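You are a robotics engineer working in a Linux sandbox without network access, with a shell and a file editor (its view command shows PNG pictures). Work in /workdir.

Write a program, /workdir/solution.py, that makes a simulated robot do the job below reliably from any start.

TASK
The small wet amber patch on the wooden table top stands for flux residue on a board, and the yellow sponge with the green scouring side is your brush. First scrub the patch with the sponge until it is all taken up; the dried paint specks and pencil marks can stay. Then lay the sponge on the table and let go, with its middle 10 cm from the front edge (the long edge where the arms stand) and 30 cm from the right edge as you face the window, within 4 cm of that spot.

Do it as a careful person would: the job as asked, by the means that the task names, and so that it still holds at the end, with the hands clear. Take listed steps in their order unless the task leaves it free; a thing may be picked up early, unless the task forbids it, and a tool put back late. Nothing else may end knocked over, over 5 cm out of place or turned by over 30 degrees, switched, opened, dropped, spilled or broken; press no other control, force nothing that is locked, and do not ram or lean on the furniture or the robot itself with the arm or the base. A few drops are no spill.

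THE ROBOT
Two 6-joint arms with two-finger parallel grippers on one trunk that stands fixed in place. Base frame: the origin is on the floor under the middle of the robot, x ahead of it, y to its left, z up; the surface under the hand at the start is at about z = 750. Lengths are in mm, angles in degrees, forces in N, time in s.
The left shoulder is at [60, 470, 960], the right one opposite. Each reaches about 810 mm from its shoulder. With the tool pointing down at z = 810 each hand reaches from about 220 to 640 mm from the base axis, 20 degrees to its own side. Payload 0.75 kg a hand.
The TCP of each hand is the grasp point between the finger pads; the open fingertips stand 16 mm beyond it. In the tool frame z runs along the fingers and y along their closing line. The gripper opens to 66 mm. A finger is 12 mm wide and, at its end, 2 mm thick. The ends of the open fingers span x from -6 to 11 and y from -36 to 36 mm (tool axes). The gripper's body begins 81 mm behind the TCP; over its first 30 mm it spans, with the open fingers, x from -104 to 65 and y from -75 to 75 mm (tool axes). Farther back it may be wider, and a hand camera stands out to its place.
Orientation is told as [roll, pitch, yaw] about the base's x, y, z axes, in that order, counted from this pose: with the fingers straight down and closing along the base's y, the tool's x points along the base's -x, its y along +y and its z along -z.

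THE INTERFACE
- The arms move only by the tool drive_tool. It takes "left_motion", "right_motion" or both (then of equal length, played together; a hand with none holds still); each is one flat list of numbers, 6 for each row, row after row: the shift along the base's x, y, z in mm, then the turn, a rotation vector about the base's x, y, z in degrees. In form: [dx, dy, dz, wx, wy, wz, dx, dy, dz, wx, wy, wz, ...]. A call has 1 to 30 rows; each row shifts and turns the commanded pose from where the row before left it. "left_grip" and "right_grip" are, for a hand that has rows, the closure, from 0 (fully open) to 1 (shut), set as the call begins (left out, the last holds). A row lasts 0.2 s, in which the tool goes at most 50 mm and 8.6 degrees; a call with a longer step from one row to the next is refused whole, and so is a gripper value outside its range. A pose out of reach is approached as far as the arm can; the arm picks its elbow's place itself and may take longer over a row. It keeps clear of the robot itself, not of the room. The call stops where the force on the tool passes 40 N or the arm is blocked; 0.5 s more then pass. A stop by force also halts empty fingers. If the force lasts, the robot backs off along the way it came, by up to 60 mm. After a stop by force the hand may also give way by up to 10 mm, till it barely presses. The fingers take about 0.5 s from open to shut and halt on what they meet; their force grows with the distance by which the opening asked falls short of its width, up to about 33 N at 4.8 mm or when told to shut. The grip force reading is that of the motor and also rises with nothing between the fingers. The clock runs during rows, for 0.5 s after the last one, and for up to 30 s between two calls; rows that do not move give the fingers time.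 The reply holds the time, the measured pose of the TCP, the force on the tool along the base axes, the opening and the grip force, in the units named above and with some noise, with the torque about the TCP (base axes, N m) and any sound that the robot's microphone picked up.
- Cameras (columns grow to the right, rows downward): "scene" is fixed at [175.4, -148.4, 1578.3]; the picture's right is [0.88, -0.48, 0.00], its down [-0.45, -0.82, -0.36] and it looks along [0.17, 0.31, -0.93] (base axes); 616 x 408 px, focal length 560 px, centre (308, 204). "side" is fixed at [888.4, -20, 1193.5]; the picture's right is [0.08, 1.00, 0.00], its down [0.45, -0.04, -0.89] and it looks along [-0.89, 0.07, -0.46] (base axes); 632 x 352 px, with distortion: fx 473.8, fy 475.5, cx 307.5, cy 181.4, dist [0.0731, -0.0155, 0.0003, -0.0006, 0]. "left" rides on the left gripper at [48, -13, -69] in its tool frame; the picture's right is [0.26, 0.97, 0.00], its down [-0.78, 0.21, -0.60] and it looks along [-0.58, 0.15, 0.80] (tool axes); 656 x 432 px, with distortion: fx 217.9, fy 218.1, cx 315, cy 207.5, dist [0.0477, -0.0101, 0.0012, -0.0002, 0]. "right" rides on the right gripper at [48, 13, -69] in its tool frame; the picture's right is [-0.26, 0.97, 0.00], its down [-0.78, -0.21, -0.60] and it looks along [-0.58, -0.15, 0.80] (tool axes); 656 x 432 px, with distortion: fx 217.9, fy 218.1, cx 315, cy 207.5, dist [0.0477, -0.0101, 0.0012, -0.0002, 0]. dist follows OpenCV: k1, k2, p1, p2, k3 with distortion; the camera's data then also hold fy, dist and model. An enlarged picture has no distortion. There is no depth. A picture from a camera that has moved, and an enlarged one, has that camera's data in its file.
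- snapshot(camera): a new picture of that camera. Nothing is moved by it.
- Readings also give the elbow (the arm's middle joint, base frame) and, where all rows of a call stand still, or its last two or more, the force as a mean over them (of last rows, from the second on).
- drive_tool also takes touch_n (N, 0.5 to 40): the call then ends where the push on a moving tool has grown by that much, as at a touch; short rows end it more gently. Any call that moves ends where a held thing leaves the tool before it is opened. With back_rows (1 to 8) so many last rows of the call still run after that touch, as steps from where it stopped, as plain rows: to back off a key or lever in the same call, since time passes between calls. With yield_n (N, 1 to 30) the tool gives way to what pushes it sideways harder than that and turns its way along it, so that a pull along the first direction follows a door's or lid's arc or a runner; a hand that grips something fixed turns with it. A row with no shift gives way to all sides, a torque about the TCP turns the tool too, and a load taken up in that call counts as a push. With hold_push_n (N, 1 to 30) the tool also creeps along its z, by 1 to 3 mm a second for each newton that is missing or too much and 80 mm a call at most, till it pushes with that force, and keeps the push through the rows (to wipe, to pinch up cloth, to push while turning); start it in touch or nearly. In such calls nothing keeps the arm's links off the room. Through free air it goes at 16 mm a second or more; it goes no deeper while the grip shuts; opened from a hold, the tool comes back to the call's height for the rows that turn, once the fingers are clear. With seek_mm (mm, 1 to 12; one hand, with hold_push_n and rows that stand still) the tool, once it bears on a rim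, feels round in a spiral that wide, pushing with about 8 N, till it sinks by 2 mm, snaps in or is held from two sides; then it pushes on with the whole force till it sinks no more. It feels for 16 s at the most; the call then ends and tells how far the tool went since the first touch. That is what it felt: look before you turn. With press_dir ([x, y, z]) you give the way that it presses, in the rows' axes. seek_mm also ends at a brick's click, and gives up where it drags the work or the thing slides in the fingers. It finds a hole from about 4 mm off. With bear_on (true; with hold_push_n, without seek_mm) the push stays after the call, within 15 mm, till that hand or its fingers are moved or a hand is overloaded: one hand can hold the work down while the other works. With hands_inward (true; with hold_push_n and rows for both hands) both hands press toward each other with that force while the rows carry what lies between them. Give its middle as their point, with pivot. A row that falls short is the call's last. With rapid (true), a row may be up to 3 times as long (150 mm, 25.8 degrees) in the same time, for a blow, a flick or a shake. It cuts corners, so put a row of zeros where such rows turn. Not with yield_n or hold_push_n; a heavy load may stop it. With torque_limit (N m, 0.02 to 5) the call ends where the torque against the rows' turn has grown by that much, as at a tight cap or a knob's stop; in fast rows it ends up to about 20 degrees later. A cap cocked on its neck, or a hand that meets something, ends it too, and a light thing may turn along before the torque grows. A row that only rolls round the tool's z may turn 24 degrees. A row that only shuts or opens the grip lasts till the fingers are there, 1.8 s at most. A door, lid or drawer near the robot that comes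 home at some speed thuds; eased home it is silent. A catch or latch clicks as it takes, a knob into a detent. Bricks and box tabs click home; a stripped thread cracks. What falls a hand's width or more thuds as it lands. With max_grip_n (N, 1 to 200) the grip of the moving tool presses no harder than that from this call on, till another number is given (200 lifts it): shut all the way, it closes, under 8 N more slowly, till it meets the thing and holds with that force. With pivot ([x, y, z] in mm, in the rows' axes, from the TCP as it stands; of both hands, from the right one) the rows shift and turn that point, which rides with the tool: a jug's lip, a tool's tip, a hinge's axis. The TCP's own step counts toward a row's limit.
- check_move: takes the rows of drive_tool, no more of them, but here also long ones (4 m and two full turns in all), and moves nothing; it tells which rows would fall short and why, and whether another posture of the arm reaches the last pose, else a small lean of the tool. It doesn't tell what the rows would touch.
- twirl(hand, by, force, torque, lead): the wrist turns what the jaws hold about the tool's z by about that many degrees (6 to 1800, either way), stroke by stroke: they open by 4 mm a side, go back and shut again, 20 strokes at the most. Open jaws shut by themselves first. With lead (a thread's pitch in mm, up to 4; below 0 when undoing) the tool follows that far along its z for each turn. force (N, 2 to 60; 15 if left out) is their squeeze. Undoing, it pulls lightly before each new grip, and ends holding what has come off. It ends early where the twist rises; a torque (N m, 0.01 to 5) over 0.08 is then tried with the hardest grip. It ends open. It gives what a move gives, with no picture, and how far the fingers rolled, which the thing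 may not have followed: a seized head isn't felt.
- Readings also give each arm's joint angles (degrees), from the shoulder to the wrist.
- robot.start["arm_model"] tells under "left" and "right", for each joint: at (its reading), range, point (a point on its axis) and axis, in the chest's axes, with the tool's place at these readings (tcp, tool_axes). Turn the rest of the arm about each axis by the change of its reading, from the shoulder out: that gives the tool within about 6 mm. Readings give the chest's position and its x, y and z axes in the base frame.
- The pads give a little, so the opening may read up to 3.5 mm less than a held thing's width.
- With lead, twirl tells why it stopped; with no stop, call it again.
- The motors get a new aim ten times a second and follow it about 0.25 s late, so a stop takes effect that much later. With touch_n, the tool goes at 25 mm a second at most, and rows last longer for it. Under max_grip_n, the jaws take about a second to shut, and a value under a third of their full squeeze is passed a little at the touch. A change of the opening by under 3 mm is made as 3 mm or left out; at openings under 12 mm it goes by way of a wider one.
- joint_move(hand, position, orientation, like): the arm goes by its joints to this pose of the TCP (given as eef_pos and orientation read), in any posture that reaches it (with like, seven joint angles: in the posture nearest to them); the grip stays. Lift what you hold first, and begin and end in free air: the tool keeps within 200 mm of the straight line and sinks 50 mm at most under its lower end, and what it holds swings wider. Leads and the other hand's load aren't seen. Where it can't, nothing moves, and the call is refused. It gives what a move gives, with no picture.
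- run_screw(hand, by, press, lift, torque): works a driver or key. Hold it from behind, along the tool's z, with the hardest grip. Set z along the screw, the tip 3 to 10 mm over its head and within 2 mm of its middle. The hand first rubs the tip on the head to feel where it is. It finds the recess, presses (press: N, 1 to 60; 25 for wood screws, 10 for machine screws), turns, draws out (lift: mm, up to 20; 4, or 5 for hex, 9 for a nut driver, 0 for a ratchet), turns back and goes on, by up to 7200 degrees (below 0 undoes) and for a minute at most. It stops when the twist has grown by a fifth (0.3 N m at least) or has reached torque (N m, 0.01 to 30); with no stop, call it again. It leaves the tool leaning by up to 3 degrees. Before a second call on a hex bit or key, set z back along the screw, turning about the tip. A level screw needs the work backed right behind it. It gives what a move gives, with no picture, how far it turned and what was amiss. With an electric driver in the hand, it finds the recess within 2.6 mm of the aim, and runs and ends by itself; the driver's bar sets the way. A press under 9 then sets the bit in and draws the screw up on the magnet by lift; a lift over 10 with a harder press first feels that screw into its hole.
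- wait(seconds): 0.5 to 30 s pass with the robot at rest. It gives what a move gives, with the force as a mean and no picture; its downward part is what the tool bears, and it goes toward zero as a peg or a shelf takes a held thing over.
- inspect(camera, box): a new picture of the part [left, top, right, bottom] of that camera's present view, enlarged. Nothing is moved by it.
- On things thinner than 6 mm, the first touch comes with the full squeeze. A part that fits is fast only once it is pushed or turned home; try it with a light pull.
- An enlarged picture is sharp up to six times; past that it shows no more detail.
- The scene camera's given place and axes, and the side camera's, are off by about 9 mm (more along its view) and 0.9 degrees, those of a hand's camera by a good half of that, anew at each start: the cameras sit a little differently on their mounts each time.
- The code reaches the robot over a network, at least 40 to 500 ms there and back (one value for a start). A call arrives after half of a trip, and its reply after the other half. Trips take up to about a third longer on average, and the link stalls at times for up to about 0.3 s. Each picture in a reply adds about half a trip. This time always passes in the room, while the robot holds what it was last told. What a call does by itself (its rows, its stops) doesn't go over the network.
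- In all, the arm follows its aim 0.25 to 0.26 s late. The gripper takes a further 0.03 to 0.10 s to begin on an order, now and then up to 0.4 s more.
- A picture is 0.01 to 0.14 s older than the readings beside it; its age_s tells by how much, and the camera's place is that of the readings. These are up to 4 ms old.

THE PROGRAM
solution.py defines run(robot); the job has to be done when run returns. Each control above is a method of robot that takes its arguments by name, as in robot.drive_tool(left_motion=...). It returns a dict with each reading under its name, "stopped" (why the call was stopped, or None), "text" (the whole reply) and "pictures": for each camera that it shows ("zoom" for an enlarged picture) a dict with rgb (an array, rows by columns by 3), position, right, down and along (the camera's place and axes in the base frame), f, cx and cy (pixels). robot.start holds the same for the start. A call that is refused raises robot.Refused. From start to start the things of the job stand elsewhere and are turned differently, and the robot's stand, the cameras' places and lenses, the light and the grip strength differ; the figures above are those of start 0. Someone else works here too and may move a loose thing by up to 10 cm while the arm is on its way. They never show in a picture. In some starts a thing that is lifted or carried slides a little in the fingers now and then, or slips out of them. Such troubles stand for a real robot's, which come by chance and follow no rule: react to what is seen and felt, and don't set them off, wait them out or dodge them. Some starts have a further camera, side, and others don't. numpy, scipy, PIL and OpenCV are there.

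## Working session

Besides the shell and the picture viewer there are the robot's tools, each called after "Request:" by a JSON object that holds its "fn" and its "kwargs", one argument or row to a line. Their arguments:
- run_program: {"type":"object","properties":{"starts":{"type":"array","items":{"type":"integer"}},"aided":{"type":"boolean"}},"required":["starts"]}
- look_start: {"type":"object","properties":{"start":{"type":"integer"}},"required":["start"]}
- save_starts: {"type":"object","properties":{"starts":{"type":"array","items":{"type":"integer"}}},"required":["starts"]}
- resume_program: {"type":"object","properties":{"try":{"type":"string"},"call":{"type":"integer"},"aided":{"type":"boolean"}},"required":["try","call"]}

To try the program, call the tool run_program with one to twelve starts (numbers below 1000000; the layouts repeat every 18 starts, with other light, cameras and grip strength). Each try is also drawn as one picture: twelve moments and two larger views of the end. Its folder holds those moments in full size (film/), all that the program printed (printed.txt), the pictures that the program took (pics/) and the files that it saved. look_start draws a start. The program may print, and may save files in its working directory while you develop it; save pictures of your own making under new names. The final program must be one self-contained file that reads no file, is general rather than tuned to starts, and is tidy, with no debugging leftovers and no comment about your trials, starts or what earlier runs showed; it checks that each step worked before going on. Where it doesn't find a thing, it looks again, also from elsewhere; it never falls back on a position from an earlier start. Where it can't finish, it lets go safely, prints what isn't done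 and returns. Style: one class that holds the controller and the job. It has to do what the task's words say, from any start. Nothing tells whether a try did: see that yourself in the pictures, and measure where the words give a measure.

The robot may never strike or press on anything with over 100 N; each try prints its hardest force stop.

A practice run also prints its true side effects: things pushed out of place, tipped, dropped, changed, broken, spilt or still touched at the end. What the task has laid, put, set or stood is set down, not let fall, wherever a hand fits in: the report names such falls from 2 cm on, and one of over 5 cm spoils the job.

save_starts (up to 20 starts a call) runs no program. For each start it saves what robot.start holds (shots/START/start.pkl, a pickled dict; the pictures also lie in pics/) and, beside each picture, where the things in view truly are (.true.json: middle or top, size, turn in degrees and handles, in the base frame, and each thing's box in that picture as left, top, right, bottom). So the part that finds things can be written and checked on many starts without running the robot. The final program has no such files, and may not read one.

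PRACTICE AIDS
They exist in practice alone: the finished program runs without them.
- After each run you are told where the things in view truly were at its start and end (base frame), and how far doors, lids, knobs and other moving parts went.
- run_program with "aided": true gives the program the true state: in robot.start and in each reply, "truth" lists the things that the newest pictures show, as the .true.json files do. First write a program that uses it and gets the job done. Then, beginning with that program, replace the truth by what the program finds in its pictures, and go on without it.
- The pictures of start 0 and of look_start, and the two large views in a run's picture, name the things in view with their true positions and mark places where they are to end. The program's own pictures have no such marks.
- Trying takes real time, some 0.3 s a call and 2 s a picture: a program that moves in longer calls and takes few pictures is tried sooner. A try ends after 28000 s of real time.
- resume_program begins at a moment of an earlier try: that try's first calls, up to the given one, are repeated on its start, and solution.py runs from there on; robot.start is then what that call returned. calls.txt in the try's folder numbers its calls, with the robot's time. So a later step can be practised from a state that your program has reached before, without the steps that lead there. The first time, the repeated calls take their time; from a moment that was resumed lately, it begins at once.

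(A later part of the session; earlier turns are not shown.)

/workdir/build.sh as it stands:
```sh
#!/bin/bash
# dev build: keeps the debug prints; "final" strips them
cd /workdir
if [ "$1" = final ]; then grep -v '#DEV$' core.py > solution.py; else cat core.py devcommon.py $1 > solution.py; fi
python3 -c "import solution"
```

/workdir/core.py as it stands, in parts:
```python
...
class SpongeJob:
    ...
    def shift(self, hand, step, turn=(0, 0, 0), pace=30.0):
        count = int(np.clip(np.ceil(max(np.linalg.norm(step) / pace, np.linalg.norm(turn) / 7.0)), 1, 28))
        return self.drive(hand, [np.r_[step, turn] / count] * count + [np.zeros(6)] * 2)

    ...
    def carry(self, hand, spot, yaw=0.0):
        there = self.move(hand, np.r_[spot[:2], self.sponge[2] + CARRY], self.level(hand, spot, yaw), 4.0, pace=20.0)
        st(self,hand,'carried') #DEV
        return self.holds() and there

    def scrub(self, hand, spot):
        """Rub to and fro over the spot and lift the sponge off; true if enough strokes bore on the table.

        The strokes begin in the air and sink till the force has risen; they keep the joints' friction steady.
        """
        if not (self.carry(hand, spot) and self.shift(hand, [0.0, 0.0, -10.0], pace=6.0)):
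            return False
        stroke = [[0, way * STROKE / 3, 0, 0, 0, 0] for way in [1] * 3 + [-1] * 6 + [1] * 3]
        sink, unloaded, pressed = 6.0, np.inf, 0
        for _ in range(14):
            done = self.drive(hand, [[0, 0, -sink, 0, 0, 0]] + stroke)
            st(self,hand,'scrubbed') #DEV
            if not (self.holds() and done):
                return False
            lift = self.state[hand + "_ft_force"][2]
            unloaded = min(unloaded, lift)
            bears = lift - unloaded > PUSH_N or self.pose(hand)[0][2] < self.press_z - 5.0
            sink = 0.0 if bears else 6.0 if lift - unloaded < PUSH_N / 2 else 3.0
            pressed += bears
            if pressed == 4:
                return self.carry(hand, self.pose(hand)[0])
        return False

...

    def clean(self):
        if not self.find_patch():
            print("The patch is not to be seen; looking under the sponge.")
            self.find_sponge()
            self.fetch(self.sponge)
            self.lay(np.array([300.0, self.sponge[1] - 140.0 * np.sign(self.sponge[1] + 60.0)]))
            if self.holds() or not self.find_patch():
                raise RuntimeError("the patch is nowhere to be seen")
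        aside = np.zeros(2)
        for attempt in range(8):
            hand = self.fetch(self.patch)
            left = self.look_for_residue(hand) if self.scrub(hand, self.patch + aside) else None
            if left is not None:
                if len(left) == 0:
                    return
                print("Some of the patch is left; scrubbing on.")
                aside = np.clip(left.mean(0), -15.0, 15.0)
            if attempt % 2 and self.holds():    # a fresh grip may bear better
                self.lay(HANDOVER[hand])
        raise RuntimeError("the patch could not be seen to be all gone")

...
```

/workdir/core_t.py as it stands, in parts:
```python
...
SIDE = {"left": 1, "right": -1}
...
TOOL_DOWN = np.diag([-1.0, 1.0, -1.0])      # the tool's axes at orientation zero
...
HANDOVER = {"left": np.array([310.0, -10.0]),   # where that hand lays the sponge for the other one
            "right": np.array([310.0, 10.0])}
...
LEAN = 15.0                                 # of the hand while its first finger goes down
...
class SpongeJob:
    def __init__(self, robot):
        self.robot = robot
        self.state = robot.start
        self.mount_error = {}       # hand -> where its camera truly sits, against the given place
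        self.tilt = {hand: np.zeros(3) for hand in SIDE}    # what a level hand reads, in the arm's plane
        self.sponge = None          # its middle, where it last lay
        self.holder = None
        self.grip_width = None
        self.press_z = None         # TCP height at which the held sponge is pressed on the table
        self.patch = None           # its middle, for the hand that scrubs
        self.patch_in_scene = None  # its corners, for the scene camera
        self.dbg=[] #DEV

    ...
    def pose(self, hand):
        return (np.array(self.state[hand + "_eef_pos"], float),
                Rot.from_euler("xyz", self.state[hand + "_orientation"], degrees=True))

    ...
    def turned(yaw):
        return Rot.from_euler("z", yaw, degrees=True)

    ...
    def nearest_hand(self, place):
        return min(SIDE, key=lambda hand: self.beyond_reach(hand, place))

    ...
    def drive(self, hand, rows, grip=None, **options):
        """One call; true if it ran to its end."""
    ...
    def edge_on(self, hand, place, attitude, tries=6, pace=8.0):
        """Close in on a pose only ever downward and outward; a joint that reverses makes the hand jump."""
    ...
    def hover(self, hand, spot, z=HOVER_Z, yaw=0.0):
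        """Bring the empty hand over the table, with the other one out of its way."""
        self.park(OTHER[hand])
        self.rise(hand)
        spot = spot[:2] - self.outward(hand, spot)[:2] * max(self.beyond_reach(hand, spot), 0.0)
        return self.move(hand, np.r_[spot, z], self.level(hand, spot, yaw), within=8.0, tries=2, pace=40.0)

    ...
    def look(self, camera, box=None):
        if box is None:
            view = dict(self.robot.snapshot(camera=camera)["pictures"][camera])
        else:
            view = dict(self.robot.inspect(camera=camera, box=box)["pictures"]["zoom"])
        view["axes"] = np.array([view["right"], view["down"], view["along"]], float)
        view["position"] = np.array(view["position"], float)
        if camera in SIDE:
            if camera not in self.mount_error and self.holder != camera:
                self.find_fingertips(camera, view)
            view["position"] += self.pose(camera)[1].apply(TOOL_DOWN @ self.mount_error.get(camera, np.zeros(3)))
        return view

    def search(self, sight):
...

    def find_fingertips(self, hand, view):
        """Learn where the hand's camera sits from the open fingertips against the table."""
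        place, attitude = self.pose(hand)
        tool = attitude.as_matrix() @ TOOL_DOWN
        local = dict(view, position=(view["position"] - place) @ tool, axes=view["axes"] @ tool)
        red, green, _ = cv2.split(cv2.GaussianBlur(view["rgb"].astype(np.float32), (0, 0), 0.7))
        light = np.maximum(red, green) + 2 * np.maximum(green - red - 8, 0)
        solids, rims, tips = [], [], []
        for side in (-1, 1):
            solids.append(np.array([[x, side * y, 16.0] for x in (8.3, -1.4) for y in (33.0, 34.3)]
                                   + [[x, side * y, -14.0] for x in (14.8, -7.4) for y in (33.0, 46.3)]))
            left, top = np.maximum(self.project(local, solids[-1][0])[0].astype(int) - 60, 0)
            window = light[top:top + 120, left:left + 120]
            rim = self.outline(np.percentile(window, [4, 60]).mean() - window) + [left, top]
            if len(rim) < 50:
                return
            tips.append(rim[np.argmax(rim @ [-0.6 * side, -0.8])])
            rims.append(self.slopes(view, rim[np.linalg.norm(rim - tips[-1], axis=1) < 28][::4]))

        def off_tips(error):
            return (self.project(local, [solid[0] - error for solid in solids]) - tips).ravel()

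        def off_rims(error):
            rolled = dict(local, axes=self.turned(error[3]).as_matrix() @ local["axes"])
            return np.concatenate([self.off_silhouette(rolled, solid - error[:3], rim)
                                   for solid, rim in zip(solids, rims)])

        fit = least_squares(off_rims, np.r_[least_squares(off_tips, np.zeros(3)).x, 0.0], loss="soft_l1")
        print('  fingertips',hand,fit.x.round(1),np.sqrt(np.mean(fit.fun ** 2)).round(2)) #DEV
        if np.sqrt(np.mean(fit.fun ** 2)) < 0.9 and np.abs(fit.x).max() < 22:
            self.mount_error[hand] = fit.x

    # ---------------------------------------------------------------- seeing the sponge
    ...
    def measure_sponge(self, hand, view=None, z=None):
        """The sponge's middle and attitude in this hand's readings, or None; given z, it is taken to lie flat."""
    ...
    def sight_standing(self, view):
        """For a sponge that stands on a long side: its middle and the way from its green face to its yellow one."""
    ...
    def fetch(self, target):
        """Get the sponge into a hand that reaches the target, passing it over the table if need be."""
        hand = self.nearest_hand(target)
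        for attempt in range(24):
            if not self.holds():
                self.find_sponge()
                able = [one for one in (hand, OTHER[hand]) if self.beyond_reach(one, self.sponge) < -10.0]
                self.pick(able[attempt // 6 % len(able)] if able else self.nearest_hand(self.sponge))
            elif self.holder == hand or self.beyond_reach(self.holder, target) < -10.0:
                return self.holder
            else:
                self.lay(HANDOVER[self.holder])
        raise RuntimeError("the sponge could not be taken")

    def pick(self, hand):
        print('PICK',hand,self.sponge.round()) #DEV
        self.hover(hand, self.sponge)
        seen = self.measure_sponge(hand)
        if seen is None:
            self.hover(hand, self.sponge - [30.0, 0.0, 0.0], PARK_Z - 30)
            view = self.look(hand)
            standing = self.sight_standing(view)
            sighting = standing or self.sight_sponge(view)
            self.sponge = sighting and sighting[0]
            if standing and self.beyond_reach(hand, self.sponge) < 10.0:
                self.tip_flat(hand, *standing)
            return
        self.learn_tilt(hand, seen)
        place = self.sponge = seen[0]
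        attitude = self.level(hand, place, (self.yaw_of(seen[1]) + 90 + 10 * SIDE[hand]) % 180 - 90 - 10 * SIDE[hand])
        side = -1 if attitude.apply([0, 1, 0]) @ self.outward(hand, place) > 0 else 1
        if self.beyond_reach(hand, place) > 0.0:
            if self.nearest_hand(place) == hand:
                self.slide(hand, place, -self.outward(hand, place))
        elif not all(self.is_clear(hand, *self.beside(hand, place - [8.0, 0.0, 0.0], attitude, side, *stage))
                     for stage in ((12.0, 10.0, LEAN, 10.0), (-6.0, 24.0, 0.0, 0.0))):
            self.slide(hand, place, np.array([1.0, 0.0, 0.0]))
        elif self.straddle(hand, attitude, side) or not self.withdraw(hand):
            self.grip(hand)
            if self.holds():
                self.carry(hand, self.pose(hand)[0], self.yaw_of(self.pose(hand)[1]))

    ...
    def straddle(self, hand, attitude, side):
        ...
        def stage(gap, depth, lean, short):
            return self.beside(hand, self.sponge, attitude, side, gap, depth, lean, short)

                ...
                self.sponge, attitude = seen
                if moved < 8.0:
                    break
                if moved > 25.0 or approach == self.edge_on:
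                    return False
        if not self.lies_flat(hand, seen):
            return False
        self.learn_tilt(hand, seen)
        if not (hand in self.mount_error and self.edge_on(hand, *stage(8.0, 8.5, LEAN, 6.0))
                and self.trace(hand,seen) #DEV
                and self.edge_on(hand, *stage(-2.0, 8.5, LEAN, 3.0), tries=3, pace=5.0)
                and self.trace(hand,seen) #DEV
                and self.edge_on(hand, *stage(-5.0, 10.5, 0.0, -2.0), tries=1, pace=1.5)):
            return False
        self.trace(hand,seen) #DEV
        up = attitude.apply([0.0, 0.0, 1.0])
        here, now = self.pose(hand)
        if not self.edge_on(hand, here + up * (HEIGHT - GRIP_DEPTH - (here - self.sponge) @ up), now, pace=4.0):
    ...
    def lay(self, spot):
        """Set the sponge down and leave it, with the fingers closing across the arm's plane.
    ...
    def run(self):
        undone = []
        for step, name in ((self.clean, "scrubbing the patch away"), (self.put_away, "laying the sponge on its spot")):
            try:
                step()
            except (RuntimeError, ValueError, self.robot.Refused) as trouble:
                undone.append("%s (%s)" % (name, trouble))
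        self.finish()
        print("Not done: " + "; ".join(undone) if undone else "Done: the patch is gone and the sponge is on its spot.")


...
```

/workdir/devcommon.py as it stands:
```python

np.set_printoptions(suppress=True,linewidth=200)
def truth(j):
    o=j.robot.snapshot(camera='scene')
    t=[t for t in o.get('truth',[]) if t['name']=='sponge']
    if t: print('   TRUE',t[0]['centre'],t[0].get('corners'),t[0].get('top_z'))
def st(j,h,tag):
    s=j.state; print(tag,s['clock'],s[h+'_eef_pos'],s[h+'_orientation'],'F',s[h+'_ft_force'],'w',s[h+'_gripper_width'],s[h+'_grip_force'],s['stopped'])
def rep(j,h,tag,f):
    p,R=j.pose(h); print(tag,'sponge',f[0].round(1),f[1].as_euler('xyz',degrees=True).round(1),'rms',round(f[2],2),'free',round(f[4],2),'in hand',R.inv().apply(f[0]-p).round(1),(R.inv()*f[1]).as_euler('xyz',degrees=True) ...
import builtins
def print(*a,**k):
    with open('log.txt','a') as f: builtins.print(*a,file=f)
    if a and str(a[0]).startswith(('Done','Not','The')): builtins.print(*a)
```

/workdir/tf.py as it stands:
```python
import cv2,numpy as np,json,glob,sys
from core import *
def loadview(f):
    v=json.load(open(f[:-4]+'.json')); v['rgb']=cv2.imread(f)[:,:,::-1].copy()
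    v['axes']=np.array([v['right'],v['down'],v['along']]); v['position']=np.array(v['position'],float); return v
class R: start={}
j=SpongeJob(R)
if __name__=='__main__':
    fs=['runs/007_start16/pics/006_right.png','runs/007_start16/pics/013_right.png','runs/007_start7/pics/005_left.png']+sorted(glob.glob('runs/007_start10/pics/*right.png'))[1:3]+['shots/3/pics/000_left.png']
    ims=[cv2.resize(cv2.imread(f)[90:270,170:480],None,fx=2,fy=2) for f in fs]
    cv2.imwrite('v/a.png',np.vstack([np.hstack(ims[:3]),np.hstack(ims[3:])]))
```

```bash
cd /workdir && cp core_t.py core.py && python3 - <<'E'
s=open('core.py').read()
def rep(a,b):
    global s
    assert s.count(a)==1,(s.count(a),a)
    s=s.replace(a,b)
rep('''        self.mount_error = {}       # hand -> where its camera truly sits, against the given place
''','''        self.mount_error = {}       # hand -> its camera's true place and roll, against the given ones
''')
rep('''        if camera in SIDE:
            if camera not in self.mount_error and self.holder != camera:
                self.find_fingertips(camera, view)
            view["position"] += self.pose(camera)[1].apply(TOOL_DOWN @ self.mount_error.get(camera, np.zeros(3)))
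        return view
''','''        if camera in self.mount_error:
            view["position"] += self.pose(camera)[1].apply(TOOL_DOWN @ self.mount_error[camera][:3])
            view["axes"] = self.turned(self.mount_error[camera][3]).as_matrix() @ view["axes"]
        return view
''')
rep('''    def find_fingertips(self, hand, view):
        """Learn where the hand's camera sits from the open fingertips against the table."""
''','''    def fit_fingertips(self, hand, view):
        """The camera's mount error as the open fingertips show it, and the misfit in pixels."""
''')
rep('''            if len(rim) < 50:
                return
''','''            if len(rim) < 50:
                return np.zeros(4), np.inf
''')
rep('''        if np.sqrt(np.mean(fit.fun ** 2)) < 0.9 and np.abs(fit.x).max() < 22:
            self.mount_error[hand] = fit.x
''','''        return fit.x, np.sqrt(np.mean(fit.fun ** 2)) if np.all(np.abs(fit.x) < [25, 25, 25, 3]) else np.inf

    def calibrate(self):
        """Learn how each hand's camera sits, from where its fingertips stand out against bare table."""
        for hand, side in SIDE.items():
            fits = []
            for x, y in ((270.0, 150.0), (260.0, 240.0), (270.0, 50.0), (340.0, 200.0), (340.0, 100.0)):
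                self.hover(hand, np.array([x, y * side]))
                self.drive(hand, np.zeros((3, 6)), grip=0.0)
                fits.append(self.fit_fingertips(hand, self.look(hand)))
                if fits[-1][1] < 0.3:
                    break
            error, misfit = min(fits, key=lambda fit: fit[1])
            if misfit > 1.0:
                raise RuntimeError("the %s hand's camera does not show its fingertips" % hand)
            self.mount_error[hand] = error
''')
rep('''        if not (hand in self.mount_error and self.edge_on(hand, *stage(8.0, 8.5, LEAN, 6.0))
''','''        if not (self.edge_on(hand, *stage(8.0, 8.5, LEAN, 6.0))
''')
rep('''        hand = self.nearest_hand(target)
        for attempt in range(24):
''','''        hand, tries = self.nearest_hand(target), 0
        for _ in range(24):
''')
rep('''                self.pick(able[attempt // 6 % len(able)] if able else self.nearest_hand(self.sponge))
''','''                self.pick(able[tries // 6 % len(able)] if able else self.nearest_hand(self.sponge))
                tries += 1
''')
rep('''                self.lay(HANDOVER[self.holder])
        raise''','''                self.lay(HANDOVER[self.holder])
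                tries = 0
        raise''')
rep('''            standing = self.sight_standing(view)
''','''            standing = None if self.measure_sponge(hand, view) else self.sight_standing(view)
''')
rep('''        undone = []
        for step, name in ((self.clean, "scrubbing the patch away"), (self.put_away, "laying the sponge on its spot")):
''','''        undone = []
        for step, name in ((self.calibrate, "checking the cameras"), (self.clean, "scrubbing the patch away"),
                           (self.put_away, "laying the sponge on its spot")):
''')
open('core.py','w').write(s)
E
./build.sh; sed -n '/def run(self)/,$p' core.py
```

```text
    def run(self):
        undone = []
        for step, name in ((self.calibrate, "checking the cameras"), (self.clean, "scrubbing the patch away"),
                           (self.put_away, "laying the sponge on its spot")):
            try:
                step()
            except (RuntimeError, ValueError, self.robot.Refused) as trouble:
                undone.append("%s (%s)" % (name, trouble))
        self.finish()
        print("Not done: " + "; ".join(undone) if undone else "Done: the patch is gone and the sponge is on its spot.")


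def run(robot):
    SpongeJob(robot).run()
```

```bash
cd /workdir && python3 - <<'E'
s=open('core.py').read()
def rep(a,b):
    global s
    assert s.count(a)==1,(s.count(a),a)
    s=s.replace(a,b)
rep('''            if misfit > 1.0:
                raise RuntimeError("the %s hand's camera does not show its fingertips" % hand)
            self.mount_error[hand] = error
''','''            if misfit < 1.0:
                self.mount_error[hand] = error
''')
rep('''        for step, name in ((self.calibrate, "checking the cameras"), (self.clean, "scrubbing the patch away"),
                           (self.put_away, "laying the sponge on its spot")):
''','''        for step, name in ((self.clean, "scrubbing the patch away"), (self.put_away, "laying the sponge on its spot")):
''')
rep('''    def clean(self):
''','''    def clean(self):
        self.calibrate()
''')
open('core.py','w').write(s)
E
./build.sh; cp core.py core_v9.py
```

```text
(no output)
```

Request:
{"fn": "run_program", "kwargs": {
  "starts": [41,1003,2006,3011,4016,5027]
}}

```text
start 41: the program ran to its end; ended at 195 s after 118 calls; force stops 0; side effects: none; picture: runs/029_start41/film.png
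truly, at the start (base frame, mm): sponge middle [353.0, -151.0, 766.0]; painting table top [600.0, 400.0, 750.0], turned -90.0 degrees; fine brush middle [552.0, 165.0, 759.0], turned 0.0 degrees; thick brush middle [552.0, 143.0, 761.0], turned 0.0 degrees; round brush middle [552.0, 187.0, 760.0], turned 0.0 degrees; brush rest middle [595.0, 165.0, 758.0], turned -90.0 degrees; jar cap middle [519.0, 424.0, 783.0], turned -55.0 degrees; shape worksheet middle [575.0, -100.0, 750.0], its own corners [[465.0, 45.0, 750.0], [475.0, -252.0, 750.0], [685.0, -245.0, 750.0], [675.0, 52.0, 750.0]], 100% lying open; jar cap middle [572.0, 406.0, 783.0], turned 147.0 degrees; paint jar middle [519.0, 424.0, 768.0], turned -55.0 degrees; paint jar middle [572.0, 406.0, 768.0], turned 147.0 degrees; letter worksheet middle [587.0, 409.0, 750.0], its own corners [[482.0, 557.0, 750.0], [482.0, 260.0, 750.0], [692.0, 260.0, 750.0], [692.0, 557.0, 750.0]], 100% lying open; rinsing glass middle [750.0, 185.0, 796.0], turned -90.0 degrees; paint jar middle [537.0, 484.0, 768.0], turned -90.0 degrees; mixing dish middle [775.0, 65.0, 765.0], turned -90.0 degrees; paint jar middle [571.0, 485.0, 768.0], turned -90.0 degrees
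truly, at the end (base frame, mm): 
The sponge lies 122 mm from the front edge and 309 mm from the right edge.
Done: the patch is gone and the sponge is on its spot.

start 1003: the program ran to its end; ended at 343 s after 199 calls; force stops 0; side effects: none; picture: runs/029_start1003/film.png
truly, at the start (base frame, mm): sponge middle [399.0, -119.0, 766.0]; painting table top [650.0, 300.0, 750.0], turned -90.0 degrees; shape worksheet middle [625.0, -200.0, 750.0], its own corners [[515.0, -55.0, 750.0], [525.0, -352.0, 750.0], [735.0, -345.0, 750.0], [725.0, -48.0, 750.0]], 100% lying open; fine brush middle [601.0, 65.0, 759.0], turned 0.0 degrees; round brush middle [601.0, 87.0, 760.0], turned 0.0 degrees; thick brush middle [601.0, 43.0, 761.0], turned 0.0 degrees; jar cap middle [569.0, 324.0, 783.0], turned -55.0 degrees; brush rest middle [645.0, 65.0, 758.0], turned -90.0 degrees; paint jar middle [569.0, 324.0, 768.0], turned -55.0 degrees; jar cap middle [622.0, 306.0, 783.0], turned 148.0 degrees; mixing dish middle [825.0, -140.0, 765.0], turned -90.0 degrees; paint jar middle [622.0, 306.0, 768.0], turned 148.0 degrees
truly, at the end (base frame, mm): sponge middle [330.0, -117.0, 766.0]; letter worksheet middle [637.0, 309.0, 750.0], its own corners [[532.0, 457.0, 750.0], [532.0, 160.0, 750.0], [742.0, 160.0, 750.0], [742.0, 457.0, 750.0]], 100% lying open
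The sponge clings to the fingers; setting it down again.
The sponge lies 92 mm from the front edge and 306 mm from the right edge.
Done: the patch is gone and the sponge is on its spot.

start 2006: the program ran to its end; ended at 266 s after 154 calls; force stops 0; side effects: none; picture: runs/029_start2006/film.png
truly, at the start (base frame, mm): 
truly, at the end (base frame, mm): sponge middle [285.0, -19.0, 766.0]; painting table top [600.0, 400.0, 750.0], turned -90.0 degrees; jar cap middle [519.0, 424.0, 783.0], turned -55.0 degrees; paint jar middle [519.0, 424.0, 768.0], turned -55.0 degrees; jar cap middle [572.0, 406.0, 783.0], turned 147.0 degrees; paint jar middle [537.0, 484.0, 768.0], turned -90.0 degrees; paint jar middle [572.0, 406.0, 768.0], turned 147.0 degrees; paint jar middle [571.0, 485.0, 768.0], turned -90.0 degrees; letter worksheet middle [587.0, 409.0, 750.0], its own corners [[482.0, 557.0, 750.0], [482.0, 260.0, 750.0], [692.0, 260.0, 750.0], [692.0, 557.0, 750.0]], 100% lying open; paint jar middle [604.0, 485.0, 768.0], turned -90.0 degrees; round brush middle [552.0, 187.0, 760.0], turned 0.0 degrees; fine brush middle [552.0, 165.0, 759.0], turned 0.0 degrees; paint jar middle [639.0, 486.0, 768.0], turned -90.0 degrees
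The sponge clings to the fingers; setting it down again.
The sponge lies 96 mm from the front edge and 303 mm from the right edge.
Done: the patch is gone and the sponge is on its spot.

start 3011: the program ran to its end; ended at 200 s after 123 calls; force stops 0; side effects: none; picture: runs/029_start3011/film.png
truly, at the start (base frame, mm): sponge middle [353.0, -151.0, 766.0]; painting table top [600.0, 400.0, 750.0], turned -90.0 degrees; shape worksheet middle [575.0, -100.0, 750.0], its own corners [[465.0, 45.0, 750.0], [475.0, -252.0, 750.0], [685.0, -245.0, 750.0], [675.0, 52.0, 750.0]], 100% lying open; fine brush middle [552.0, 165.0, 759.0], turned 0.0 degrees; thick brush middle [552.0, 143.0, 761.0], turned 0.0 degrees; round brush middle [552.0, 187.0, 760.0], turned 0.0 degrees; brush rest middle [595.0, 165.0, 758.0], turned -90.0 degrees; jar cap middle [519.0, 424.0, 783.0], turned -55.0 degrees
truly, at the end (base frame, mm): sponge middle [310.0, -11.0, 766.0]; painting table top [600.0, 400.0, 750.0], turned -90.0 degrees; jar cap middle [519.0, 424.0, 783.0], turned -55.0 degrees; paint jar middle [519.0, 424.0, 768.0], turned -55.0 degrees; jar cap middle [572.0, 406.0, 783.0], turned 147.0 degrees; paint jar middle [537.0, 484.0, 768.0], turned -90.0 degrees; paint jar middle [572.0, 406.0, 768.0], turned 147.0 degrees; paint jar middle [571.0, 485.0, 768.0], turned -90.0 degrees; letter worksheet middle [587.0, 409.0, 750.0], its own corners [[482.0, 557.0, 750.0], [482.0, 260.0, 750.0], [692.0, 260.0, 750.0], [692.0, 557.0, 750.0]], 100% lying open; paint jar middle [604.0, 485.0, 768.0], turned -90.0 degrees; round brush middle [552.0, 187.0, 760.0], turned 0.0 degrees; paint jar middle [639.0, 486.0, 768.0], turned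 -90.0 degrees; fine brush middle [552.0, 165.0, 759.0], turned 0.0 degrees
The sponge lies 114 mm from the front edge and 308 mm from the right edge.
Done: the patch is gone and the sponge is on its spot.

start 4016: the program ran to its end; ended at 346 s after 222 calls; force stops 0; side effects: none; picture: runs/029_start4016/film.png
truly, at the start (base frame, mm): sponge middle [349.0, -73.0, 766.0]; painting table top [650.0, 350.0, 750.0], turned -90.0 degrees; fine brush middle [601.0, 115.0, 759.0], turned 0.0 degrees; round brush middle [601.0, 137.0, 760.0], turned 0.0 degrees; thick brush middle [601.0, 93.0, 761.0], turned 0.0 degrees; shape worksheet middle [625.0, -150.0, 750.0], its own corners [[515.0, -5.0, 750.0], [525.0, -302.0, 750.0], [735.0, -295.0, 750.0], [725.0, 2.0, 750.0]], 100% lying open; brush rest middle [645.0, 115.0, 758.0], turned -90.0 degrees; jar cap middle [569.0, 374.0, 783.0], turned -55.0 degrees; paint jar middle [569.0, 374.0, 768.0], turned -55.0 degrees; jar cap middle [622.0, 356.0, 783.0], turned 148.0 degrees
truly, at the end (base frame, mm): 
The sponge clings to the fingers; setting it down again.
The sponge lies 110 mm from the front edge and 292 mm from the right edge.
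Done: the patch is gone and the sponge is on its spot.

start 5027: the program ran to its end; ended at 215 s after 120 calls; force stops 0; side effects: none; picture: runs/029_start5027/film.png
truly, at the start (base frame, mm): sponge middle [353.0, -151.0, 766.0]; shape worksheet middle [575.0, -100.0, 750.0], its own corners [[465.0, 45.0, 750.0], [475.0, -252.0, 750.0], [685.0, -245.0, 750.0], [675.0, 52.0, 750.0]], 100% lying open; fine brush middle [551.0, 165.0, 759.0], turned 0.0 degrees; thick brush middle [551.0, 143.0, 761.0], turned 0.0 degrees; round brush middle [551.0, 187.0, 760.0], turned 0.0 degrees; brush rest middle [595.0, 165.0, 758.0], turned -90.0 degrees
truly, at the end (base frame, mm): sponge middle [309.0, -11.0, 766.0]; letter worksheet middle [587.0, 409.0, 750.0], its own corners [[482.0, 557.0, 750.0], [482.0, 260.0, 750.0], [692.0, 260.0, 750.0], [692.0, 557.0, 750.0]], 100% lying open; round brush middle [551.0, 187.0, 760.0], turned 0.0 degrees; fine brush middle [551.0, 165.0, 759.0], turned 0.0 degrees; thick brush middle [551.0, 143.0, 761.0], turned 0.0 degrees
The sponge lies 116 mm from the front edge and 310 mm from the right edge.
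Done: the patch is gone and the sponge is on its spot.
```

```bash
cd /workdir; python3 brief.py runs/029_start*/log.txt | cut -c1-330; python3 verify.py runs/029_start*
```

```text
##### runs/029_start1003/log.txt

PICK right [ 404 -117 766] d12/12/10 <4 -0 -8|1 -1|0.4> gr775/39 LAY right [310 10] 0 0 do773/39 <7 2 -32|6 3|0.4> 
The sponge clings to the fingers; setting it down again. gr774/41 LAY right [310 10] 0 0 do774/37 
PICK left [314 24 768] d11/11/12 <3 0 -15|-0 -0|0.4> gr780/37 sc776/34(2) sc774/34(4) sc773/34(6) sc772/34(7) sc772/34(8) sc772/34(8) sc772/34(8) sc771/34(8) res 0.0025 amber 0 film 0 maxyellow 0.013 LAY left [310 -10] 0 0 do775/34 <84 -36 -77|1 1|3.1> <120 -68 -89|1 1|3.4> SURVEY [310.9 -22.6 767.5] [ 75.7 399.1] 
PICK right [311 -23 768] d11/11/10 <-3 -1 -6|-1 1|0.3> gr774/40 LAY right [ 335 -122] 0 0 do774/40 SURVEY [ 325.5 -125.2 766.6] [ 91.8 305.7]  Done 
##### runs/029_start2006/log.txt

PICK left [290 -13 766] d10/9/11 <-0 0 -12|1 0|0.3> gr775/45 sc783/44(-7) sc778/44(-5) sc776/44(-3) sc774/44(-1) sc775/44(-1) sc774/44(-2) sc774/44(-1) res 0.0029 amber 0 film 0 maxyellow 0.014 LAY left [310 -10] 0 0 do772/43 
The sponge clings to the fingers; setting it down again. gr770/46 LAY left [310 -10] 0 0 do771/46 SURVEY [312.3 -32 766.6] [127.4 291.5] 
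PICK right [312 -32 767] d13/14/11 <0 -0 -11|-0 1|0.3> gr777/46 LAY right [285 -24] 0 0 do774/44 SURVEY [281.6 -23.3 766.3] [ 96.4 302.7]  Done 
##### runs/029_start3011/log.txt

PICK right [ 354 -153 766] d13/12/11 <-1 -0 -12|0 -1|0.2> gr778/38 LAY right [310 10] 0 0 do775/36 
PICK left [309 8 765] d13/13/10 <-0 1 -13|0 -0|0.2> gr779/38 sc786/34(-6) sc783/34(-4) sc780/34(-2) sc779/34(-1) sc778/34(0) sc778/34(-0) sc778/34(-0) sc778/34(-1) sc777/35(1) res 0.0038 amber 0 film 0 maxyellow 0.023 LAY left [310 -10] 0 0 do775/35 SURVEY [309 -11.2 765.3] [113.6 308.1]  Done 
##### runs/029_start4016/log.txt

PICK right [342 -67 766] d11/10/11 <4 -1 -8|-1 -2|0.3> gr772/46 LAY right [310 10] 0 0 do770/45 <5 -6 -38|-19 1|0.4> 
The sponge clings to the fingers; setting it down again. gr771/47 LAY right [310 10] 0 0 do771/46 
PICK left [320 20 765] d11/13/11 <-1 1 -13|-0 0|0.3> gr784/44 sc787/41(-6) sc785/41(-5) sc782/41(-3) sc781/41(-2) sc781/41(-1) sc781/41(-1) sc780/41(0) sc780/41(0) res 0.0036 amber 0 film 0 maxyellow 0.014 LAY left [310 -10] 0 0 do778/41 SURVEY [322 -8.2 765.2] [ 71.7 355.5] 
PICK right [322 -8 765] d13/14/11 <2 -1 -16|-2 -2|1.8> 
PICK right [323 -2 765] d9/9/11 <1 -0 -17|-0 -1|0.4> <1 -1 -14|0 -1|0.6> gr779/43 LAY right [350 -64] 0 0 do774/40 SURVEY [359.2 -67.8 765 ] [110.3 291.7]  Done 
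##### runs/029_start41/log.txt

PICK right [ 349 -154 766] d12/12/12 <0 -0 -13|-0 -1|0.3> gr778/38 LAY right [310 10] 0 0 do774/36 
PICK left [310 11 765] d13/14/13 <-1 0 -13|-0 0|0.3> gr779/37 sc785/35(-5) sc781/35(-5) sc779/35(-1) sc778/35(0) sc778/35(0) sc778/35(-1) sc776/35(1) sc777/35(0) res 0.0036 amber 0 film 0 maxyellow 0.013 LAY left [310 -10] 0 0 do773/35 SURVEY [312.3 -8.6 764.2] [121.6 308.7]  Done 
##### runs/029_start5027/log.txt

PICK right [ 357 -151 766] d12/12/11 <-0 0 -13|-0 -1|0.2> gr779/37 LAY right [310 10] 0 0 do774/35 
PICK left [310 10 766] d11/12/11 <-2 1 -13|-0 0|0.4> gr778/38 sc785/34(-7) sc782/34(-4) sc781/34(-4) sc780/35(-2) sc778/35(-1) sc778/35(-1) sc777/35(0) sc778/35(0) res 0.0029 amber 0 film 0 maxyellow 0.012 LAY left [310 -10] 0 0 do774/35 SURVEY [309.3 -9.8 765.6] [115.6 309.9]  Done 
1003 layout 13 goal [ 340 -120] end [ 331. -116.] miss 10 first looks off by [10, 12, 13]
2006 layout 8 goal [290 -20] end [285. -19.] miss 5 first looks off by [9, 8, 6]
3011 layout 5 goal [290 -20] end [310.  -9.] miss 23 first looks off by [0, 1, 1]
4016 layout 2 goal [340 -70] end [350. -64.] miss 12 first looks off by [13, 8, 8]
41 layout 5 goal [290 -20] end [309. -10.] miss 22 first looks off by [2, 0, 0]
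5027 layout 5 goal [290 -20] end [312.  -9.] miss 24 first looks off by [1, 0, 0]
```

View /workdir/v/a.png

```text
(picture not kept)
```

```bash
cd /workdir && python3 - <<'E'
s=open('core.py').read()
def rep(a,b):
    global s
    assert s.count(a)==1,(s.count(a),a)
    s=s.replace(a,b)
rep('''        if not (self.carry(hand, spot) and self.shift(hand, [0.0, 0.0, -10.0], pace=6.0)):
''','''        if not self.carry(hand, spot):
''')
rep('''        for _ in range(14):
''','''        for _ in range(18):
''')
open('core.py','w').write(s)
E
./build.sh final; wc -l solution.py; awk 'length>120 {print FILENAME": "FNR": "length": "$0}' solution.py; python3 -m pyflakes solution.py 2>&1 | head; python3 -m pycodestyle --max-line-length=120 solution.py 2>&1 | head; sed -n '/taking the sponge/,$p' solution.py
```

```text
831 solution.py
solution.py: 139: 125:         rows = [[0, 0, HOVER_Z - here[2], 0, 0, 0], [*(place[:2] - here[:2]), 0, *turn], [0, 0, place[2] - HOVER_Z, 0, 0, 0]]
solution.py: 458: 128:                 left = self.residue(self.look("scene", [*corner.tolist(), *(corner + size // 4).tolist()]), self.patch_in_scene)
solution.py: 750: 121:                 caught = (off[2] > 2.0 - HEIGHT or not self.lies_flat(hand, seen)) and np.all(np.abs(off[:2]) < [35, 14])
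python3.13: No module named pyflakes
python3.13: No module named pycodestyle
    # ---------------------------------------------------------------- taking the sponge

    def fetch(self, target):
        """Get the sponge into a hand that reaches the target, passing it over the table if need be."""
        hand, tries = self.nearest_hand(target), 0
        for _ in range(24):
            if not self.holds():
                self.find_sponge()
                able = [one for one in (hand, OTHER[hand]) if self.beyond_reach(one, self.sponge) < -10.0]
                self.pick(able[tries // 6 % len(able)] if able else self.nearest_hand(self.sponge))
                tries += 1
            elif self.holder == hand or self.beyond_reach(self.holder, target) < -10.0:
                return self.holder
            else:
                self.lay(HANDOVER[self.holder])
                tries = 0
        raise RuntimeError("the sponge could not be taken")

    def pick(self, hand):
        self.hover(hand, self.sponge)
        seen = self.measure_sponge(hand)
        if seen is None:
            self.hover(hand, self.sponge - [30.0, 0.0, 0.0], PARK_Z - 30)
            view = self.look(hand)
            standing = None if self.measure_sponge(hand, view) else self.sight_standing(view)
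            sighting = standing or self.sight_sponge(view)
            self.sponge = sighting and sighting[0]
            if standing and self.beyond_reach(hand, self.sponge) < 10.0:
                self.tip_flat(hand, *standing)
            return
        self.learn_tilt(hand, seen)
        place = self.sponge = seen[0]
        attitude = self.level(hand, place, (self.yaw_of(seen[1]) + 90 + 10 * SIDE[hand]) % 180 - 90 - 10 * SIDE[hand])
        side = -1 if attitude.apply([0, 1, 0]) @ self.outward(hand, place) > 0 else 1
        if self.beyond_reach(hand, place) > 0.0:
            if self.nearest_hand(place) == hand:
                self.slide(hand, place, -self.outward(hand, place))
        elif not all(self.is_clear(hand, *self.beside(hand, place - [8.0, 0.0, 0.0], attitude, side, *stage))
                     for stage in ((12.0, 10.0, LEAN, 10.0), (-6.0, 24.0, 0.0, 0.0))):
            self.slide(hand, place, np.array([1.0, 0.0, 0.0]))
        elif self.straddle(hand, attitude, side) or not self.withdraw(hand):
            self.grip(hand)
            if self.holds():
                self.carry(hand, self.pose(hand)[0], self.yaw_of(self.pose(hand)[1]))

    def tip_flat(self, hand, place, way):
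        """Nudge a sponge that has come to stand on its side back onto its yellow face."""
        print("The sponge stands on its side; laying it flat.")
        start = np.r_[place[:2], TABLE_Z + WIDTH + 5.0] - 50.0 * way
        self.hover(hand, start)
        self.drive(hand, np.zeros((4, 6)), grip=0.95)
        if self.edge_on(hand, start, self.level(hand, start)):
            self.shift(hand, 85.0 * way, pace=6.0)
            self.sponge = place + 45.0 * way
        self.rise(hand)
        self.drive(hand, np.zeros((4, 6)), grip=0.0)

    def slide(self, hand, place, way):
        """Draw a sponge that lies too near the robot or too far from it a little into the open.

        A light touch behind its middle and a short stroke keep it from rolling over.
        """
        pitch = np.arcsin(np.clip((self.beyond_reach(hand, place) + 40.0) / 170.0, 0.0, 0.65))
        attitude = (Rot.from_rotvec(pitch * np.cross(self.outward(hand, place), [0.0, 0.0, 1.0]))
                    * self.level(hand, place, self.bearing(hand, place) if pitch > 0 else 0.0))
        self.drive(hand, np.zeros((3, 6)), grip=0.6)
        for behind in (13.0, 7.0, 1.0, -6.0, -14.0):
            on_top = place - behind * way + [0.0, 0.0, HEIGHT / 2] - attitude.apply(FINGERTIP * [1, 0, 1])
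            if self.is_clear(hand, on_top - 4.0 * way - [0, 0, 4], attitude):
                break
        if (self.move(hand, on_top + [0, 0, 40] - 4.0 * self.outward(hand, place), attitude, within=3.0)
                and self.edge_on(hand, on_top - [0, 0, 4], attitude)):
            self.shift(hand, 28.0 * way, pace=6.0)
            self.sponge = place + 20.0 * way
        self.rise(hand)
        self.drive(hand, np.zeros((3, 6)), grip=0.0)

    def beside(self, hand, place, attitude, side, gap, depth, lean, short):
        """The pose that puts one fingertip a gap off the sponge's long side, short of its middle."""
        leaning = attitude * Rot.from_euler("x", -side * lean, degrees=True)
        along = -short * (attitude.apply([1.0, 0.0, 0.0]) @ self.outward(hand, place))
        tip = place + attitude.apply([along, side * (WIDTH / 2 + gap), HEIGHT / 2 - depth])
        return tip - leaning.apply(FINGERTIP * [1, side, 1]), leaning

    def straddle(self, hand, attitude, side):
        """Get the open fingers down past the sponge's long sides.

        They clear it by less than the arm can be steered, so the hand leans, nudges
        the sponge with its lower finger and rights itself round that fingertip.
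        """
        def stage(gap, depth, lean, short):
            return self.beside(hand, self.sponge, attitude, side, gap, depth, lean, short)

        for approach, where in ((self.move, (22.0, -60.0, LEAN, 20.0)), (self.edge_on, (15.0, -14.0, LEAN, 12.0))):
            for _ in range(3):
                seen = approach(hand, *stage(*where), pace=15.0) and self.measure_sponge(hand)
                if not seen:
                    return False
                moved = np.linalg.norm(seen[0] - self.sponge)
                self.sponge, attitude = seen
                if moved < 8.0:
                    break
                if moved > 25.0 or approach == self.edge_on:
                    return False
        if not self.lies_flat(hand, seen):
            return False
        self.learn_tilt(hand, seen)
        if not (self.edge_on(hand, *stage(8.0, 8.5, LEAN, 6.0))
                and self.edge_on(hand, *stage(-2.0, 8.5, LEAN, 3.0), tries=3, pace=5.0)
                and self.edge_on(hand, *stage(-5.0, 10.5, 0.0, -2.0), tries=1, pace=1.5)):
            return False
        up = attitude.apply([0.0, 0.0, 1.0])
        here, now = self.pose(hand)
        if not self.edge_on(hand, here + up * (HEIGHT - GRIP_DEPTH - (here - self.sponge) @ up), now, pace=4.0):
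            return False
        for nudges_left in (3, 2, 1, 0):
            seen = self.measure_sponge(hand)
            if seen is None:
                return False
            here, now = self.pose(hand)
            along, across, below = now.inv().apply(seen[0] - here)
            depth = HEIGHT + below
            if abs(along) > 16.0 or abs(across) > 4.5:
                return False
            if depth > GRIP_DEPTH - 3.0 and self.lies_flat(hand, seen) or not nudges_left:
                self.sponge = seen[0]
                return depth > GRIP_DEPTH - 5.0
            self.shift(hand, -3.5 * up)

    def grip(self, hand):
        self.drive(hand, np.zeros((6, 6)), grip=1.0, max_grip_n=GRIP_N)
        self.drive(hand, np.zeros((10, 6)))
        self.holder = hand
        self.grip_width = self.state[hand + "_gripper_width"]
        self.press_z = np.clip(self.pose(hand)[0][2] - SQUASH, self.sponge[2] + 4.5, self.sponge[2] + 8.5)

    def let_go(self, hand):
        """Open the fingers and leave the sponge; if it clings to them, take hold of it again."""
        self.drive(hand, np.zeros((6, 6)), grip=0.0)
        self.holder = None
        self.sponge[:2] = self.pose(hand)[0][:2]
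        if not self.withdraw(hand):
            self.grip(hand)

    def holds(self):
        """Whether the sponge sits well between the fingers; if it does not, they let go of it low down."""
        hand = self.holder
        if hand and not max(20.0, 0.65 * self.grip_width) < self.state[hand + "_gripper_width"] < 62.0:
            print("The sponge has slipped; taking it up anew.")
            here, attitude = self.pose(hand)
            if self.state[hand + "_gripper_width"] > 5.0:
                self.edge_on(hand, np.r_[here[:2], self.sponge[2] + HEIGHT / 2 + 4.0], attitude)
            self.let_go(hand)
        return self.holder is not None

    # ---------------------------------------------------------------- using it and laying it down

    def carry(self, hand, spot, yaw=0.0):
        there = self.move(hand, np.r_[spot[:2], self.sponge[2] + CARRY], self.level(hand, spot, yaw), 4.0, pace=20.0)
        return self.holds() and there

    def scrub(self, hand, spot):
        """Rub to and fro over the spot and lift the sponge off; true if enough strokes bore on the table.

        The strokes begin in the air and sink till the force has risen; they keep the joints' friction steady.
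        """
        if not self.carry(hand, spot):
            return False
        stroke = [[0, way * STROKE / 3, 0, 0, 0, 0] for way in [1] * 3 + [-1] * 6 + [1] * 3]
        sink, unloaded, pressed = 6.0, np.inf, 0
        for _ in range(18):
            done = self.drive(hand, [[0, 0, -sink, 0, 0, 0]] + stroke)
            if not (self.holds() and done):
                return False
            lift = self.state[hand + "_ft_force"][2]
            unloaded = min(unloaded, lift)
            bears = lift - unloaded > PUSH_N or self.pose(hand)[0][2] < self.press_z - 5.0
            sink = 0.0 if bears else 6.0 if lift - unloaded < PUSH_N / 2 else 3.0
            pressed += bears
            if pressed == 4:
                return self.carry(hand, self.pose(hand)[0])
        return False

    def lay(self, spot):
        """Set the sponge down and leave it, with the fingers closing across the arm's plane.

        The joints' slack moves a rising hand within that plane, so it can't brush the sponge then.
        """
        hand = self.holder
        for ahead, askew in ((0, 0), (6, 0), (12, 0), (18, 0), (18, 15), (18, 30), (12, 45), (0, 70)):
            there = spot[:2] + [ahead, 0.0]
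            yaw = self.bearing(hand, there) + askew * SIDE[hand]
            if self.is_clear(hand, np.r_[there, self.press_z], self.level(hand, there, yaw)):
                break
        if not self.carry(hand, there, yaw):
            return False
        self.move(hand, np.r_[there, self.press_z + 1.0], self.level(hand, there, yaw), within=1.5, tries=7, pace=6.0)
        rest, attitude = self.pose(hand)
        if not self.holds() or rest[2] > self.press_z + 9.0:
            return False
        for _ in range(10):
            here, now = self.pose(hand)
            if here[2] > rest[2] + 1.0:
                break
            self.shift(hand, np.r_[rest[:2] - here[:2], 4.0], (attitude * now.inv()).as_rotvec(degrees=True))
        self.let_go(hand)
        return self.holder is None

    def withdraw(self, hand):
        """Raise the open hand; if the sponge comes along, bring it back down and return false."""
        low, attitude = self.pose(hand)
        if low[2] < self.sponge[2] + HEIGHT + 6.0:
            self.move(hand, np.r_[low[:2], self.sponge[2] + HEIGHT + 14.0], attitude, within=3.0, tries=4, pace=7.0)
            view = self.look(hand)
            seen = self.measure_sponge(hand, view)
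            here, now = self.pose(hand)
            if seen:
                off = now.inv().apply(seen[0] - here)
                caught = (off[2] > 2.0 - HEIGHT or not self.lies_flat(hand, seen)) and np.all(np.abs(off[:2]) < [35, 14])
            else:
                caught = self.fills_hand(hand, view)
            if caught:
                print("The sponge clings to the fingers; setting it down again.")
                self.move(hand, low, attitude, within=2.0, tries=5, pace=7.0)
                return False
            if seen:
                self.sponge = seen[0]
        self.rise(hand)
        return True

    # ---------------------------------------------------------------- the job

    def clean(self):
        self.calibrate()
        if not self.find_patch():
            print("The patch is not to be seen; looking under the sponge.")
            self.find_sponge()
            self.fetch(self.sponge)
            self.lay(np.array([300.0, self.sponge[1] - 140.0 * np.sign(self.sponge[1] + 60.0)]))
            if self.holds() or not self.find_patch():
                raise RuntimeError("the patch is nowhere to be seen")
        aside = np.zeros(2)
        for attempt in range(8):
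            hand = self.fetch(self.patch)
            left = self.look_for_residue(hand) if self.scrub(hand, self.patch + aside) else None
            if left is not None:
                if len(left) == 0:
                    return
                print("Some of the patch is left; scrubbing on.")
                aside = np.clip(left.mean(0), -15.0, 15.0)
            if attempt % 2 and self.holds():    # a fresh grip may bear better
                self.lay(HANDOVER[hand])
        raise RuntimeError("the patch could not be seen to be all gone")

    def has_stayed(self):
        """Whether the sponge is still where it was measured once both hands have left."""
        sighting, _ = self.search(self.sight_sponge)
        return sighting is not None and np.linalg.norm(sighting[0] - self.sponge) < 55.0

    def put_away(self):
        target = HANDOVER["left"]
        for attempts_left in range(7, -1, -1):
            if self.holds() and not self.lay(target):
                continue
            distances = self.survey()
            if distances is None:
                target = HANDOVER["left"]
            elif np.linalg.norm(distances - FROM_EDGES) < 24.0 and self.has_stayed():
                print("The sponge lies %.0f mm from the front edge and %.0f mm from the right edge." % tuple(distances))
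                return
            else:
                target = self.sponge[:2] + FROM_EDGES - distances
            if attempts_left:
                self.fetch(target)
        raise RuntimeError("the sponge could not be seen to lie on its spot")

    def finish(self):
        """Leave the sponge on the table and the hands clear of it."""
        for _ in range(3):
            if self.holds():
                self.lay(self.pose(self.holder)[0])
        if self.holder:
            self.drive(self.holder, np.zeros((6, 6)), grip=0.0)
            self.holder = None
        for hand in SIDE:
            self.park(hand)

    def run(self):
        undone = []
        for step, name in ((self.clean, "scrubbing the patch away"), (self.put_away, "laying the sponge on its spot")):
            try:
                step()
            except (RuntimeError, ValueError, self.robot.Refused) as trouble:
                undone.append("%s (%s)" % (name, trouble))
        self.finish()
        print("Not done: " + "; ".join(undone) if undone else "Done: the patch is gone and the sponge is on its spot.")


def run(robot):
    SpongeJob(robot).run()
```

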